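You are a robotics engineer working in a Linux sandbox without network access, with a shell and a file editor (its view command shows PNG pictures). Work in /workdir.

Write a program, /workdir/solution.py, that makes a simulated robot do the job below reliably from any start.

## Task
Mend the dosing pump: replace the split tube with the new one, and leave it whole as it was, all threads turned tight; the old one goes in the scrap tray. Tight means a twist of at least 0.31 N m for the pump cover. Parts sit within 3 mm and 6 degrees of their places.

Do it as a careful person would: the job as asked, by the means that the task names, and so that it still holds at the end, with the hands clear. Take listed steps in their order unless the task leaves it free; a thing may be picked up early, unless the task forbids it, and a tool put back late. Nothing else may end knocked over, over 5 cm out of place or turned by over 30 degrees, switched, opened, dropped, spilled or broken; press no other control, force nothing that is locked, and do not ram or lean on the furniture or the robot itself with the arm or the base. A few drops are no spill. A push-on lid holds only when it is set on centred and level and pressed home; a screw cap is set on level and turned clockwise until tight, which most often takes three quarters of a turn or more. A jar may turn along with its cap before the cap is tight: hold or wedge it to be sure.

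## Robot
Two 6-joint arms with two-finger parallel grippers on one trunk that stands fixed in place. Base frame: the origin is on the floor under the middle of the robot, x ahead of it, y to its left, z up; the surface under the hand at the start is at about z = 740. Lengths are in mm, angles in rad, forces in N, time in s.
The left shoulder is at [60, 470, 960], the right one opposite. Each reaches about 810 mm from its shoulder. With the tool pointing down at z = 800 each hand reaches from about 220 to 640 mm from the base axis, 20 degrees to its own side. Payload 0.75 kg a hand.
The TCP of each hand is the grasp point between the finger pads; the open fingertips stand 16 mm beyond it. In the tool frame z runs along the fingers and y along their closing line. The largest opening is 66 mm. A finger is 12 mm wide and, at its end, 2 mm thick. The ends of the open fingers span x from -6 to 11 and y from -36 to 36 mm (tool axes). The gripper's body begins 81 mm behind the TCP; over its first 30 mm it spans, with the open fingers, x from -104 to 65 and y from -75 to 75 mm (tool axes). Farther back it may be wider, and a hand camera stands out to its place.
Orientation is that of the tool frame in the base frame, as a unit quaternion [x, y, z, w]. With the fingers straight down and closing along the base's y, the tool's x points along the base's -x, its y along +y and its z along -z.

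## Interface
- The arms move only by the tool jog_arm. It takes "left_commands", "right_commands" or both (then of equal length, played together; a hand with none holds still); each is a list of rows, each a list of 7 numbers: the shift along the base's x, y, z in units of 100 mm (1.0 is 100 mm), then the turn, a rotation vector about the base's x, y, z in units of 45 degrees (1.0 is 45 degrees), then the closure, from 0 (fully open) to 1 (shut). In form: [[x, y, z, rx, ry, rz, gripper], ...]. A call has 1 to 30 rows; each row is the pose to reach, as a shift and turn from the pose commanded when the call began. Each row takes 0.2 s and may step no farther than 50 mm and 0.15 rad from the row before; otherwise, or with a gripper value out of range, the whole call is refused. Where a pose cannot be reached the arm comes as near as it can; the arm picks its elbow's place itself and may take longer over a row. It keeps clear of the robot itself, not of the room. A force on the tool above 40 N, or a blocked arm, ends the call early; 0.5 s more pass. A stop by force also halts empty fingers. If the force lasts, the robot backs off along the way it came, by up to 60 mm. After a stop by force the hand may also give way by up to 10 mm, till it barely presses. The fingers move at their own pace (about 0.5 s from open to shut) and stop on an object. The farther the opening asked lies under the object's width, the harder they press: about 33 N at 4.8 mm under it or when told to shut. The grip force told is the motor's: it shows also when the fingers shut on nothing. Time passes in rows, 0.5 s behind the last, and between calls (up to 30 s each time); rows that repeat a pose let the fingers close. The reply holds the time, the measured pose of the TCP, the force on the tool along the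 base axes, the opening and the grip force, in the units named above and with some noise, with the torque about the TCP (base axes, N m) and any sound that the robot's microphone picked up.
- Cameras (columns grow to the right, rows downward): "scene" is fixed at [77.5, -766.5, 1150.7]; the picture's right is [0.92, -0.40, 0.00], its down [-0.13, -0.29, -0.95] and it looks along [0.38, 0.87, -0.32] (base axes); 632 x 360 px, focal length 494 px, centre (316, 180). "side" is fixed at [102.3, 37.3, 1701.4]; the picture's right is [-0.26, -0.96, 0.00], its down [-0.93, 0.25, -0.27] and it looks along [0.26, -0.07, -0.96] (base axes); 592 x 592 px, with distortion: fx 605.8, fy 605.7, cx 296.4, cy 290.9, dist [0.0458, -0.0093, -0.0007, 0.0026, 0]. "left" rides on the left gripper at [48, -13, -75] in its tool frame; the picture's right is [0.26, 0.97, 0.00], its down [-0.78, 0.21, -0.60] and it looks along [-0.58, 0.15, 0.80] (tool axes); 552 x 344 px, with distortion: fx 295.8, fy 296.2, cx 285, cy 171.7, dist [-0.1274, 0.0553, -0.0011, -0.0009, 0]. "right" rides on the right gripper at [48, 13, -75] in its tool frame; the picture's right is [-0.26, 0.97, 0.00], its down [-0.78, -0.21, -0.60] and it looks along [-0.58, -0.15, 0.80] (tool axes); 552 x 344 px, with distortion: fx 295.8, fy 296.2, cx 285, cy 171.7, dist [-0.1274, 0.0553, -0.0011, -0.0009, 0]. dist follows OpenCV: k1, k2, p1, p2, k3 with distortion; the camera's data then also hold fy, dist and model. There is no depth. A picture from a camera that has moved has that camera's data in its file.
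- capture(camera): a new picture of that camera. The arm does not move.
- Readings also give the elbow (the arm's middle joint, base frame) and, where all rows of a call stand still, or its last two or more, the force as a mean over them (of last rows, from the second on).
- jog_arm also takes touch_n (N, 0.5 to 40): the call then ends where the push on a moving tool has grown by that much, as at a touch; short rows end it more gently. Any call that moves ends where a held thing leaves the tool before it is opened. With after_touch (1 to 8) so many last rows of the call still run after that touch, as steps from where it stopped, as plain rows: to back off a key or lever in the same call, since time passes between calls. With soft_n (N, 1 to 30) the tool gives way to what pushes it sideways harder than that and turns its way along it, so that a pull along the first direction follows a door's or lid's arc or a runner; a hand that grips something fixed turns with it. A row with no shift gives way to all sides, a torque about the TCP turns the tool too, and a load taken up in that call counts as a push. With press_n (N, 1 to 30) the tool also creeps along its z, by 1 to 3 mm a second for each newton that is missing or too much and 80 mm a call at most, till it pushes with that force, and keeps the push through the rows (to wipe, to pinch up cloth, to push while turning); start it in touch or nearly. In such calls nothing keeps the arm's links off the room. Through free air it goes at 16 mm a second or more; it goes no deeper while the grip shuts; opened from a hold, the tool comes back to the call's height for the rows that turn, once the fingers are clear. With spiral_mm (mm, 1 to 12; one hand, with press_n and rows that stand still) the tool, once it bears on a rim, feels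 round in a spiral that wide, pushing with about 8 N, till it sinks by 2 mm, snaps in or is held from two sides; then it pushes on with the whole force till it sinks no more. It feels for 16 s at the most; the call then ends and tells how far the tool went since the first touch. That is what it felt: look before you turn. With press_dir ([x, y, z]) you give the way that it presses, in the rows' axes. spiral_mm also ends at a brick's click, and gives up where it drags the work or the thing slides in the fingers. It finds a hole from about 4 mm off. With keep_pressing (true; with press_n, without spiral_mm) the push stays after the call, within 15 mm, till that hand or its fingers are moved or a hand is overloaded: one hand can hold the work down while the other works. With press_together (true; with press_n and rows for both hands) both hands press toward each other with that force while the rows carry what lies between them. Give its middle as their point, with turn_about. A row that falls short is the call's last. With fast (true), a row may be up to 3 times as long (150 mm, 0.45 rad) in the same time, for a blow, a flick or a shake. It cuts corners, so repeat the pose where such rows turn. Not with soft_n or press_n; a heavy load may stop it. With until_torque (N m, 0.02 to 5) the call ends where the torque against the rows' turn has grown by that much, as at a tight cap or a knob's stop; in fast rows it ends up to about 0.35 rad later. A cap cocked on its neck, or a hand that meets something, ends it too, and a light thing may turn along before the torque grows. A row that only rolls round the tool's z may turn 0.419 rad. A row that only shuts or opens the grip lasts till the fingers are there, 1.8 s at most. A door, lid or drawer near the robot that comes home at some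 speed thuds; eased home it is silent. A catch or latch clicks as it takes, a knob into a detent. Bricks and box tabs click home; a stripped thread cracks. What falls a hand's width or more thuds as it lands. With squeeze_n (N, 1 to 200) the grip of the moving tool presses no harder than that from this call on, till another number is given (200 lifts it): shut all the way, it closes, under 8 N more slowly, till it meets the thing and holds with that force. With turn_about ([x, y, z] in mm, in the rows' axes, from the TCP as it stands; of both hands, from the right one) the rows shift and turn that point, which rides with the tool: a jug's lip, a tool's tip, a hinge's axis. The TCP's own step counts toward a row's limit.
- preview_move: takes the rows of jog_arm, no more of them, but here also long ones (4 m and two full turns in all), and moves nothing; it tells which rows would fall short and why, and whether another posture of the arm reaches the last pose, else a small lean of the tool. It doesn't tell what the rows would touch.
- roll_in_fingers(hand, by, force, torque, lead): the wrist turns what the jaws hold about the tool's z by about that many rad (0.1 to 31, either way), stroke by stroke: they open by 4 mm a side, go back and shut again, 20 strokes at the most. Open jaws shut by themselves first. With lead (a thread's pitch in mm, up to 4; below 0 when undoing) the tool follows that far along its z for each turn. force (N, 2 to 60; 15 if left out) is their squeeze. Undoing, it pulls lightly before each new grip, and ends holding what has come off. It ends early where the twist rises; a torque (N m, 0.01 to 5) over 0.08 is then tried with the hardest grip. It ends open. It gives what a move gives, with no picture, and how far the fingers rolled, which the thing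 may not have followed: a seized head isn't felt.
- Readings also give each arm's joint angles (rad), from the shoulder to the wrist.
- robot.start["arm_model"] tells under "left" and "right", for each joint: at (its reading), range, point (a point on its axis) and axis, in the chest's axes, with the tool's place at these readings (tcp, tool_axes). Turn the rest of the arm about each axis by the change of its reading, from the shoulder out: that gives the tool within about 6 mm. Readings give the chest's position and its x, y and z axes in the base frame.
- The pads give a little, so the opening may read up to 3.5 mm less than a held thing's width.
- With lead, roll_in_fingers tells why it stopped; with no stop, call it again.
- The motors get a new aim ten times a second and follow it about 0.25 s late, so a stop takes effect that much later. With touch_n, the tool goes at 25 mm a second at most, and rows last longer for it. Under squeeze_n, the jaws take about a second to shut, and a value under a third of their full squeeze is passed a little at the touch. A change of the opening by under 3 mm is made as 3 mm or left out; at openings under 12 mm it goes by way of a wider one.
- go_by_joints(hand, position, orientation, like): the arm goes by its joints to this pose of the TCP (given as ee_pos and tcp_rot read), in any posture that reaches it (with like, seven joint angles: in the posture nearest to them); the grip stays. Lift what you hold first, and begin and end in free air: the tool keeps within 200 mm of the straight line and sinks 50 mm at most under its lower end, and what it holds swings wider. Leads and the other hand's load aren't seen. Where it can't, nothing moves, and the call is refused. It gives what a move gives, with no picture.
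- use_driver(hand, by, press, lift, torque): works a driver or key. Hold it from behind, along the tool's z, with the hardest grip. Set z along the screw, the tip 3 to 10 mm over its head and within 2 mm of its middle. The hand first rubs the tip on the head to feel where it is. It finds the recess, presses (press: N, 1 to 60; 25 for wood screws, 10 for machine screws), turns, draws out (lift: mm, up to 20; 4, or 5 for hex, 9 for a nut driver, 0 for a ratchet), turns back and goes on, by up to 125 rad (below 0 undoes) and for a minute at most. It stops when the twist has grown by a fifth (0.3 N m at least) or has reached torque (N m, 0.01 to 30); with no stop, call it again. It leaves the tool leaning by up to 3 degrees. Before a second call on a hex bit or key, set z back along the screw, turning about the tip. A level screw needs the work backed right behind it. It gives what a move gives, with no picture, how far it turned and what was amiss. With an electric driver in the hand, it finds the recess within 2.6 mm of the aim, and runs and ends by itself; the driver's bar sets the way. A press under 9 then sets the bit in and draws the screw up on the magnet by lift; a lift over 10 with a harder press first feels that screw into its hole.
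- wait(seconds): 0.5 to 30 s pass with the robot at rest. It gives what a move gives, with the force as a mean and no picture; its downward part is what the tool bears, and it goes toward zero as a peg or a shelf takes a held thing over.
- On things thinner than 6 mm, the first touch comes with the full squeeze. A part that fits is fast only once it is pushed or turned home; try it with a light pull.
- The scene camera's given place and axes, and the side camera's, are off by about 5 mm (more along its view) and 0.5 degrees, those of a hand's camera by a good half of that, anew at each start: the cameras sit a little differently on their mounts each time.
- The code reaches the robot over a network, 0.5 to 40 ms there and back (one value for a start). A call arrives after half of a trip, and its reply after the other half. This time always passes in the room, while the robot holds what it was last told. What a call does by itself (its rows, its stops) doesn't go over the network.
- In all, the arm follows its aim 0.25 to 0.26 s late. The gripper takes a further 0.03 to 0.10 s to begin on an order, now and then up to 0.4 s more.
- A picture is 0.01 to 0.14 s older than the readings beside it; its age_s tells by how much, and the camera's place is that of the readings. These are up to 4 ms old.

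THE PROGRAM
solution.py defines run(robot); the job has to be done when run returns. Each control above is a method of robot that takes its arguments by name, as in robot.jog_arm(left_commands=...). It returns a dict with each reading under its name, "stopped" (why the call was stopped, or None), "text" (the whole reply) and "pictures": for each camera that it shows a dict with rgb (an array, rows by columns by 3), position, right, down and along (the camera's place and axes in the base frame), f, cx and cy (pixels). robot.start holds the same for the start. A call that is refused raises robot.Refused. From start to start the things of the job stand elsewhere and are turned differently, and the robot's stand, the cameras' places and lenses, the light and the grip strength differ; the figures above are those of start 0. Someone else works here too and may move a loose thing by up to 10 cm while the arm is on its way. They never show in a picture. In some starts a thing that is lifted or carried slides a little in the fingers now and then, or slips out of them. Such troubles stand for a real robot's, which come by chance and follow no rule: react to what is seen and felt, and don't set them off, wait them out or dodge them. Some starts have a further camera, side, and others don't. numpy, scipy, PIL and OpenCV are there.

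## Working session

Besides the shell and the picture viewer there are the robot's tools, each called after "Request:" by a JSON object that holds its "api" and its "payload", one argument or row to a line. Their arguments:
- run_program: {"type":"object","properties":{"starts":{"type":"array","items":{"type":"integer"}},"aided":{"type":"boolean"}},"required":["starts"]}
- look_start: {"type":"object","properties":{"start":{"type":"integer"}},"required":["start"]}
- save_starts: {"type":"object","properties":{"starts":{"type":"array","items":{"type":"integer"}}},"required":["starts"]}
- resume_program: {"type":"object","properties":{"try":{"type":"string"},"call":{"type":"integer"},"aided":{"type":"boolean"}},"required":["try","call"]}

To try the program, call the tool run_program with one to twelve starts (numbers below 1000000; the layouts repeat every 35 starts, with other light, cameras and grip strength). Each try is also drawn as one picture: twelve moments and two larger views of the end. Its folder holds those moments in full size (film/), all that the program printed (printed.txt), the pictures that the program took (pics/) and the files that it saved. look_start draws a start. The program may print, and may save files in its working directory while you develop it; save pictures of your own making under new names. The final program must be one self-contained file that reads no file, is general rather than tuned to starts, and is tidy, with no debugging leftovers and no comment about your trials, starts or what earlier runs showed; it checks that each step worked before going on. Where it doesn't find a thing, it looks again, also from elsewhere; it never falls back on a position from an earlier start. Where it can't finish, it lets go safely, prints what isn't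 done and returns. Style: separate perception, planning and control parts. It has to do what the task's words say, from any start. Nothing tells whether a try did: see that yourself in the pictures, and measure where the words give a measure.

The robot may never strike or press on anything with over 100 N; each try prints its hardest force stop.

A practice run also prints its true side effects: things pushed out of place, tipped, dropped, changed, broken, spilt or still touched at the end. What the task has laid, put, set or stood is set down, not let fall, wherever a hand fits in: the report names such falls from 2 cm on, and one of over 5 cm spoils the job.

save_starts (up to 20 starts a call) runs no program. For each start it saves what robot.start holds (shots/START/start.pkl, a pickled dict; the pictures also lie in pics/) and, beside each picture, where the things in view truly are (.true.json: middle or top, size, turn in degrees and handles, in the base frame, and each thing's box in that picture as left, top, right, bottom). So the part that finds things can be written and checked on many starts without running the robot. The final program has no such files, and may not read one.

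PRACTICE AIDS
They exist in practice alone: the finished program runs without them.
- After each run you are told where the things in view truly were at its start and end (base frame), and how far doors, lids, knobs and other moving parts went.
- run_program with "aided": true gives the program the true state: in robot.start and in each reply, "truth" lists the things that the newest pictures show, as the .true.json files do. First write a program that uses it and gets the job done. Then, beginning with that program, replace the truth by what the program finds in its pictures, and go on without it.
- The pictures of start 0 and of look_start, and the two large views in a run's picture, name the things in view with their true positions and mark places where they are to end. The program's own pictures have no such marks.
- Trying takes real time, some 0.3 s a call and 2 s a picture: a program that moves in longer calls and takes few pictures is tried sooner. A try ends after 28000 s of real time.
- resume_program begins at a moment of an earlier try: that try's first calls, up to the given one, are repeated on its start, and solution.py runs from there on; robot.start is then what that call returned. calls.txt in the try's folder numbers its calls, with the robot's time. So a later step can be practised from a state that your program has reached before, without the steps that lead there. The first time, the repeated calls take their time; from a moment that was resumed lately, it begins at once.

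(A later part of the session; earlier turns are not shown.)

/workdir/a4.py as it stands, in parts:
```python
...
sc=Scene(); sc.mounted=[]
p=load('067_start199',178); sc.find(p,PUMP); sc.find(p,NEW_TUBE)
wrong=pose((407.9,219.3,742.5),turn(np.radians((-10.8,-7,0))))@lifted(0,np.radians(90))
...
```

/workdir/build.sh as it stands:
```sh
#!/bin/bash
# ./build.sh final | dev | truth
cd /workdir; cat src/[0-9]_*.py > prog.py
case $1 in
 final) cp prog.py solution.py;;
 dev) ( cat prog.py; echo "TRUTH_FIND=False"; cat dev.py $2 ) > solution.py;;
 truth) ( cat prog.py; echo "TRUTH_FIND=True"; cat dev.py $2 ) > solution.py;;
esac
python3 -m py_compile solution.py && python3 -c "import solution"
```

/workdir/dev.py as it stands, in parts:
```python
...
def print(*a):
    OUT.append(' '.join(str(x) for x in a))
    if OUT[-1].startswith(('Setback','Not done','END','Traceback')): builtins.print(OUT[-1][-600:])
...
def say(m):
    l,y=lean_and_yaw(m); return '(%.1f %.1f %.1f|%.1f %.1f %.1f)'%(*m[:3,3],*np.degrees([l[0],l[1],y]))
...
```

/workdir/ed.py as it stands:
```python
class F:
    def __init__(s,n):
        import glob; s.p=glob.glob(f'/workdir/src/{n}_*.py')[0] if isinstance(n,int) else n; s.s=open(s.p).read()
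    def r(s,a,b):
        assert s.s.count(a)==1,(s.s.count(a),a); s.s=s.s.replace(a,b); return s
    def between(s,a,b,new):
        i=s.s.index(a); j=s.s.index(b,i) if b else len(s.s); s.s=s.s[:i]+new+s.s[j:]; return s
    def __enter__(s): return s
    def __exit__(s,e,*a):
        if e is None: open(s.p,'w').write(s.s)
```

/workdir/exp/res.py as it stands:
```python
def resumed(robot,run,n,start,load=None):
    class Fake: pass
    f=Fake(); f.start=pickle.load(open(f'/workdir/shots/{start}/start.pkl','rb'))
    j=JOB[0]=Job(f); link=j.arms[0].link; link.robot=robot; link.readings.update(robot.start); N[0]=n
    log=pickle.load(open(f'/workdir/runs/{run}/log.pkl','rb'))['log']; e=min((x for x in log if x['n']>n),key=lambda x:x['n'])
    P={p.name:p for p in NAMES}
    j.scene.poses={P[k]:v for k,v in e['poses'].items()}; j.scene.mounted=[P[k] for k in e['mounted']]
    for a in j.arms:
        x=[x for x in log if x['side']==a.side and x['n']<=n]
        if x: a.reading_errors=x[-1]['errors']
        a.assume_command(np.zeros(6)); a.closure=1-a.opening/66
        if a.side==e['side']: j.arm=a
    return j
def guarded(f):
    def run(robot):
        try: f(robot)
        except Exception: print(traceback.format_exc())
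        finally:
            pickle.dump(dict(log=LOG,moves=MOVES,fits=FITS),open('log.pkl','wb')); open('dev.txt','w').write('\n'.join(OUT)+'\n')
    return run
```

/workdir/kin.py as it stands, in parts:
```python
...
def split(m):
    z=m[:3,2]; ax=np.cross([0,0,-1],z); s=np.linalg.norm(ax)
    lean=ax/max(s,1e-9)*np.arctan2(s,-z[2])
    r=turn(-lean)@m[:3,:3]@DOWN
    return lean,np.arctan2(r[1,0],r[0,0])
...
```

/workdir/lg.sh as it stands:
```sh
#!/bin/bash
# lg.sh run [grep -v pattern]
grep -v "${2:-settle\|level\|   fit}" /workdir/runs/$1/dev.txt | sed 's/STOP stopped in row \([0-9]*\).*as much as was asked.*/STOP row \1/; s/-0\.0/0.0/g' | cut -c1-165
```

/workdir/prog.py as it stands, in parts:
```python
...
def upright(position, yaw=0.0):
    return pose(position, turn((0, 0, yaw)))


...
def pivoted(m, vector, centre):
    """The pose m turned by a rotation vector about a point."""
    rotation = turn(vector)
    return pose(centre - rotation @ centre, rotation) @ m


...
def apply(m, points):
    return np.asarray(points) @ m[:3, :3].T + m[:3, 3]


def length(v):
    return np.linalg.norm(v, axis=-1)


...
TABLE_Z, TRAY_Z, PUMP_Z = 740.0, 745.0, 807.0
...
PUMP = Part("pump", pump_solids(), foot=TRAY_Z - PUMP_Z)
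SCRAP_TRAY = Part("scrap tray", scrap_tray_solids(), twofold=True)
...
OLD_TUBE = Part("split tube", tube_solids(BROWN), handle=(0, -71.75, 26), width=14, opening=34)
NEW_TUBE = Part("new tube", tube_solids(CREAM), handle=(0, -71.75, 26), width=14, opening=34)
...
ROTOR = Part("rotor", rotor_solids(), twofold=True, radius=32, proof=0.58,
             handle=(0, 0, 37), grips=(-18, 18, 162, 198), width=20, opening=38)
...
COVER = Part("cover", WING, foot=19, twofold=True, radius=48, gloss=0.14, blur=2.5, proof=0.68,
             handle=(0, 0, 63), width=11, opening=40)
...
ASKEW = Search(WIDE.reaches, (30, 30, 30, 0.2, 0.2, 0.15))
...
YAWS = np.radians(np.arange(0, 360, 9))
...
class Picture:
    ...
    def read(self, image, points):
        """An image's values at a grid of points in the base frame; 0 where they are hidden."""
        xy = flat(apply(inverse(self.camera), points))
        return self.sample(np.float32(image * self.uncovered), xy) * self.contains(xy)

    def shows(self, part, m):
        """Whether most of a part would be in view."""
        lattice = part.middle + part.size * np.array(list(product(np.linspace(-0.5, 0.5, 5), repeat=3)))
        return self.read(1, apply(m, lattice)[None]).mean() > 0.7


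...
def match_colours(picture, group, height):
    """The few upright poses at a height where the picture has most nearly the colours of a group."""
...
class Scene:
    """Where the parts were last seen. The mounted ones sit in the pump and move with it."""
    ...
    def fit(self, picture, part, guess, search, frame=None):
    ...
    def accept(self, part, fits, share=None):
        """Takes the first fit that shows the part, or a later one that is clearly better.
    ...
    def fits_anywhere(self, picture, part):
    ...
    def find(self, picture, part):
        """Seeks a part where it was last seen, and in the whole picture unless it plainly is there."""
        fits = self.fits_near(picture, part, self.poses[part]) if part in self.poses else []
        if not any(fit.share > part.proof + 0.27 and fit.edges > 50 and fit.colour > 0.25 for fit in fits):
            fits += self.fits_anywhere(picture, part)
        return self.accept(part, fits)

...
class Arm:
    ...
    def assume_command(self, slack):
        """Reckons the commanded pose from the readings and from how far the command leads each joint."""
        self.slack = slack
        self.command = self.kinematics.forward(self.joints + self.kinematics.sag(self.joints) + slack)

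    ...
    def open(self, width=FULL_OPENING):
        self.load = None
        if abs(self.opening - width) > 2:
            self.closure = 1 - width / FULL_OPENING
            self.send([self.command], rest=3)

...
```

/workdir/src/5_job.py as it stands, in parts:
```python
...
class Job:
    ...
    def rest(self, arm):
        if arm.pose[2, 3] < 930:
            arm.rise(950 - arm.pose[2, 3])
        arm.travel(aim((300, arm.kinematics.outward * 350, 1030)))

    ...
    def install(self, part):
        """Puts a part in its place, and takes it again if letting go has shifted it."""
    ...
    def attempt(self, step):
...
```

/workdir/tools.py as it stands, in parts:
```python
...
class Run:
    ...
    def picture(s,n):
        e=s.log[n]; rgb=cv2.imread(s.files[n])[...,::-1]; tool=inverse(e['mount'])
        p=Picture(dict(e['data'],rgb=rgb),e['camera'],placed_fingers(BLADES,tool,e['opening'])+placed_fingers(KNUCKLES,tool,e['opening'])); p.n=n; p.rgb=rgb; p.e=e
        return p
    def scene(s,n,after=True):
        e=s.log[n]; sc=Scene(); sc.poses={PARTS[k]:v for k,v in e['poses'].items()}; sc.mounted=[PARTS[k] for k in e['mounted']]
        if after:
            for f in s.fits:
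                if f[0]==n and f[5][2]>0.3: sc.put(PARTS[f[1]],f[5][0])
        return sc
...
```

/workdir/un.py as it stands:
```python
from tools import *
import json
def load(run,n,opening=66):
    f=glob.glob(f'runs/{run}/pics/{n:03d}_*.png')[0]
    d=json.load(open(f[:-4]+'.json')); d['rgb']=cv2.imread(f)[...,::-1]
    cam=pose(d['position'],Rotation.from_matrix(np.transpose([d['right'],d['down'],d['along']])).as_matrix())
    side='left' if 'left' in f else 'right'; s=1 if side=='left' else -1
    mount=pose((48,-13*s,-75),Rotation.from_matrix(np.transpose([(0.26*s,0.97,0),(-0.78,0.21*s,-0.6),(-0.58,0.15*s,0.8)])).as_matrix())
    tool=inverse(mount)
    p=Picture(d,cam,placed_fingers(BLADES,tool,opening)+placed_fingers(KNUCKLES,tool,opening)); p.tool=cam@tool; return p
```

```bash
cd /workdir && cat > /tmp/e.py <<'EOF'
from ed import F
with F(2) as f:
    f.r('''YAWS = np.radians(np.arange(0, 360, 9))
''','''YAWS = np.radians(np.arange(0, 360, 9))
TIPS = [0.55 * np.array([np.cos(yaw), np.sin(yaw), 0]) for yaw in YAWS[::4]]    # leans of a disc on its rim
''')
    f.r('''            fits += self.fits_anywhere(picture, part)
        return self.accept(part, fits)
''','''            fits += self.fits_anywhere(picture, part)
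        return self.accept(part, fits) or part is ROTOR and self.find_tipped(picture, part)

    def find_tipped(self, picture, part):
        """Seeks a round part that has fallen and come to rest on its rim."""
        places = match_colours(picture, [(part.shape, np.eye(4))], TRAY_Z - part.foot)[:3]
        guesses = [pivoted(m, tip, apply(m, part.middle)) for m in places if picture.shows(part, m) for tip in TIPS]
        return self.accept(part, [self.fit(picture, part, guess, ASKEW) for guess in guesses], share=0.8)
''')
EOF
PYTHONPATH=. python3 /tmp/e.py && ./build.sh final && cat > a5.py <<'EOF'
from un import *
import time
sc=Scene(); sc.mounted=[]
p=load('067_start199',178); sc.find(p,PUMP); sc.find(p,NEW_TUBE)
for n in (172,174,176,178,181,184,189,192,196,200):
    p=load('067_start199',n); sc.poses[ROTOR]=upright((400,200,830),0); t=time.time()
    ok=sc.find(p,ROTOR); print(n,ok,say(sc.poses[ROTOR]),apply(sc.poses[ROTOR],ROTOR.middle).round(),'%.1fs'%(time.time()-t))
# false positives: pictures of dev runs, rotor sought on its rim
import random; random.seed(1); bad=0; tot=0
for name in ('049_start106','041_start116','060_start179','040_start57'):
    r=Run(name)
    for n in list(r.log)[::2]:
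        p=r.picture(n); sc=r.scene(n)
        if ROTOR not in sc.poses: continue
        was=sc.poses[ROTOR]; tot+=1
        if sc.find_tipped(p,ROTOR):
            d=length(apply(sc.poses[ROTOR],ROTOR.middle)-apply(was,ROTOR.middle))
            if d>15: bad+=1; print(name,n,'far',round(d),say(sc.poses[ROTOR]),say(was))
print(bad,tot)
EOF
timeout 560 python3 a5.py; sed -n '/^def awkwardness/,/^def plan_hold/p' src/3_planning.py; sed -n '/^def plan_parking/,/^def plan_way_in/p' src/3_planning.py
```

```text
172 True (404.2 223.6 745.6|17.3 -31.5 -94.1) [391. 216. 766.] 1.8s
174 False (400.0 200.0 830.0|0.0 0.0 0.0) [400. 200. 855.] 2.0s
176 True (415.1 218.6 748.4|16.7 -32.1 -91.9) [402. 212. 769.] 2.6s
178 True (413.6 219.6 746.9|16.8 -31.8 -91.1) [400. 213. 767.] 2.4s
181 True (407.9 219.3 742.5|-10.8 -7.0 90.2) [405. 224. 767.] 1.5s
184 True (413.9 215.5 750.1|17.2 -32.4 -91.8) [401. 208. 770.] 3.0s
189 True (412.3 216.6 749.1|17.2 -32.1 -94.4) [399. 209. 769.] 2.6s
192 True (406.7 219.4 744.4|-10.7 -5.6 74.9) [404. 224. 769.] 1.4s
196 True (413.8 214.6 750.9|16.8 -32.9 -93.7) [400. 208. 771.] 2.5s
200 True (412.2 214.4 749.3|16.7 -32.7 -93.8) [399. 208. 770.] 2.8s
049_start106 112 far 27 (336.5 -341.0 750.0|41.7 -4.1 178.8) (332.7 -384.9 738.9|-0.6 -0.2 98.4)
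049_start106 279 far 339 (765.6 -40.8 710.0|27.9 -26.2 103.6) (435.6 -6.0 805.8|1.0 -1.9 87.0)
2 147
def awkwardness(arm, scene, part, tool):
    """A cost for an arm that is stretched or folded, and for a hand that has no room."""
    span = arm.kinematics.span(moved(tool, (0, 0, 30)))
    crowding = max(2 - hand_clearance(scene, part, tool), 0)
    return (max(span - 550, 310 - span, 0) / 30) ** 2 + span / 2000 + 2 * crowding


def headroom(scene, load, points):
    """How far points could sink and still pass safely over the table and the parts under them."""
    room = points[:, 2].min() - (TABLE_Z + 40)
    for part, m in scene.poses.items():
        over = (np.abs(apply(inverse(m), points) - part.middle) < part.size / 2 + 25)[:, :2].all(1)
        if part is not load and over.any():
            room = min(room, points[over, 2].min() - (scene.top_of(part) + 18))
    return room


def plan_transit(arm, scene, goal):
    """The corners of an empty hand's way to a goal: up, over everything known, and down."""
    safe = max(map(scene.top_of, scene.poses), default=TABLE_Z) + 36
    return [at_height(m, safe) for m in (arm.pose, goal) if m[2, 3] < safe - 5] + [goal]


def plan_carry(arm, scene, goal):
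    """The corners of a held part's way to a goal. It keeps low, so that the part cannot fall far."""
    points = np.vstack([hand_points(arm.load.width), apply(arm.load_pose, arm.load.bulk)])
    steps = [arm.pose] + arm.kinematics.path(arm.pose, goal, arm.joints)
    lowest = [step[2, 3] - headroom(scene, arm.load, apply(step, points)) for step in steps]
    legs = np.maximum(lowest[:-1], lowest[1:]).clip(min(arm.pose[2, 3], goal[2, 3]))
    legs = np.minimum(np.maximum.accumulate(legs), np.maximum.accumulate(legs[::-1])[::-1])
    corners = []
    for _, stretch in groupby(range(len(legs)), key=lambda leg: (legs.max() - legs[leg]) // 25):
        stretch = list(stretch)
        corners += [at_height(steps[end], legs[stretch].max()) for end in (stretch[0], stretch[-1] + 1)]
    return corners + [goal]


def plan_hold(arms, scene, part, target=None, former=None):
def plan_parking(arm, scene, part, place):
    """A held part's pose at a place, such that the hand keeps toward the robot and the pump and turns little."""
    options, grip = [], yaw_of(inverse(arm.load_pose) @ pose(rotation=TOOL_DOWN))
    for yaw in np.radians((0, 90, 180, 270)):
        target = upright((*place, TABLE_Z - part.foot), yaw - grip)
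        tool = arm.tool_for(target)
        extent = (apply(tool, GRIPPER_BODY)[:, :2] * (1, arm.kinematics.outward)).max(0).sum()
        twirl = abs(arm.kinematics.roll_of(arm.kinematics.solve(tool, arm.joints)) - arm.rolled)
        cost = awkwardness(arm, scene, part, tool) + extent / 30 + twirl / 3 + 50 * (not arm.kinematics.allows(tool))
        options.append((cost, target))
    return min(options, key=lambda option: option[0])[1]


def plan_way_in(part, hold):
```

Request:
{"api": "save_starts", "payload": {
  "starts": [199]
}}

```text
shots/199: start.pkl, pics/000_scene.true.json, pics/000_right.true.json, pics/000_left.true.json, pics/000_side.true.json
```

```bash
cd /workdir && cat > /tmp/e.py <<'EOF'
from ed import F
with F(2) as f:
    f.r('''        return self.accept(part, [self.fit(picture, part, guess, ASKEW) for guess in guesses], share=0.8)
''','''        fits = [self.fit(picture, part, guess, ASKEW) for guess in guesses]
        resting = [fit for fit in fits if abs(apply(fit.pose, part.shape.points)[:, 2].min() - TRAY_Z) < 15]
        return self.accept(part, resting, share=0.8)
''')
EOF
PYTHONPATH=. python3 /tmp/e.py && ./build.sh final && cat > a6.py <<'EOF'
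from un import *
import time
t0=time.time(); bad=tot=0
names=[d.split('/')[1] for d in sorted(glob.glob('runs/04[0189]*/log.pkl'))][int(sys.argv[1])::2]
for name in names:
    r=Run(name)
    for n in list(r.log):
        e=r.log[n]
        if time.time()-t0>520: break
        if e['camera'][2,3]<1040 or 'rotor' not in e['poses'] or n not in r.files: continue
        p=r.picture(n); sc=r.scene(n); was=sc.poses[ROTOR]; tot+=1
        if sc.find_tipped(p,ROTOR):
            d=length(apply(sc.poses[ROTOR],ROTOR.middle)-apply(was,ROTOR.middle))
            if d>15: bad+=1; print(name,n,'far',round(d),say(sc.poses[ROTOR]),say(was))
print(bad,tot)
EOF
export OMP_NUM_THREADS=1; (python3 a6.py 0 > v/a6_0.txt 2>&1 &) ; python3 a6.py 1 > v/a6_1.txt 2>&1; sleep 8; cat v/a6_0.txt v/a6_1.txt
```

```text
0 211
```

```bash
cd /workdir && sleep 20; cat v/a6_0.txt; cat > exp/x8.py <<'EOF'
exec(open('/workdir/exp/res.py').read())
@guarded
def run(robot):
    class Fake: pass
    f=Fake(); f.start=pickle.load(open('/workdir/shots/199/start.pkl','rb'))
    j=JOB[0]=Job(f); link=j.arms[0].link; link.robot=robot; link.readings.update(robot.start)
    for a in j.arms:
        a.assume_command(np.zeros(6)); a.closure=1-a.opening/66
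    j.arm=j.arms[0]; sc=j.scene; sc.mounted=[]
    sc.poses={PUMP:upright((409,77,807),np.radians(-97)),OLD_TUBE:upright((409,77,809),np.radians(-100)),COVER:upright((303,383,721),np.radians(91)),
              SCRAP_TRAY:upright((410,-72,745),np.radians(-91)),NEW_TUBE:upright((422,256,745),np.radians(62)),ROTOR:upright((405,195,830),np.radians(-97))}
    for name,step in [("rotor out",j.remove_rotor),("scrap",j.scrap_old_tube),("new tube",lambda:j.install(NEW_TUBE)),("rotor",j.fit_rotor),("cover",j.close_cover)]:
        if not j.attempt(step): builtins.print('Not done',name); break
        builtins.print('Done',name)
    j.rest(j.arm)
EOF
./build.sh dev exp/x8.py
```

```text
040_start34 117 far 23 (400.5 -297.6 760.9|-24.8 -18.6 143.7) (406.5 -293.8 740.0|-0.3 0.2 -162.5)
048_start34 115 far 17 (406.6 -295.9 755.4|-24.8 -18.6 144.2) (410.5 -291.5 740.4|-0.1 -0.1 108.0)
2 218
```

Request:
{"api": "resume_program", "payload": {
  "try": "067_start199",
  "call": 142,
  "aided": true
}}

```text
start 199: the program ran to its end; ended at 585 s after 236 calls; force stops 0; side effects: none; picture: runs/071_start199/film.png
truly, at the start (base frame, mm): dosing pump middle [394.0, 79.0, 789.0], turned -97.0 degrees; new tube middle [446.0, 244.0, 760.0], turned 63.0 degrees; pump rotor middle [409.0, 77.0, 825.0], turned -97.0 degrees; pump cover middle [409.0, 77.0, 849.0], turned -97.0 degrees; split tube middle [382.0, 80.0, 822.0], turned -97.0 degrees; scrap tray top [410.0, -72.0, 749.0], turned -91.0 degrees; scrap tray middle [410.0, -72.0, 760.0], turned -91.0 degrees; service tray middle [422.0, 76.0, 748.0], turned -91.0 degrees; blue coupling middle [361.0, -341.0, 748.0], turned 0.0 degrees; red coupling middle [447.0, -331.0, 748.0], turned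 0.0 degrees; pump leaflet middle [703.0, 125.0, 873.0], turned -93.0 degrees; detergent pack middle [565.0, -354.0, 822.0], turned -90.0 degrees
truly, at the end (base frame, mm): dosing pump middle [395.0, 79.0, 789.0], turned -97.0 degrees; new tube middle [385.0, 80.0, 822.0], turned -98.0 degrees; pump rotor middle [410.0, 77.0, 825.0], turned -96.0 degrees; pump cover middle [410.0, 77.0, 850.0], turned -96.0 degrees; split tube middle [447.0, -83.0, 764.0], turned -93.0 degrees; scrap tray top [410.0, -72.0, 749.0], turned -91.0 degrees; blue coupling middle [361.0, -341.0, 748.0], turned 0.0 degrees; red coupling middle [318.0, -451.0, 748.0], turned 0.0 degrees; black plug middle [275.0, -483.0, 748.0], turned -180.0 degrees; red coupling middle [447.0, -331.0, 748.0], turned 0.0 degrees; detergent pack middle [565.0, -354.0, 822.0], turned -90.0 degrees; rinse aid pack middle [565.0, -455.0, 822.0], turned -90.0 degrees; blue hose middle [362.0, -575.0, 744.0]; red hose middle [447.0, -565.0, 744.0]; scrap tray middle [410.0, -72.0, 760.0], turned -91.0 degrees; service tray middle [422.0, 76.0, 748.0], turned -91.0 degrees
Done rotor out
Setback: the split tube is not where it was.
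Done scrap
Done new tube
Done rotor
Done cover
```

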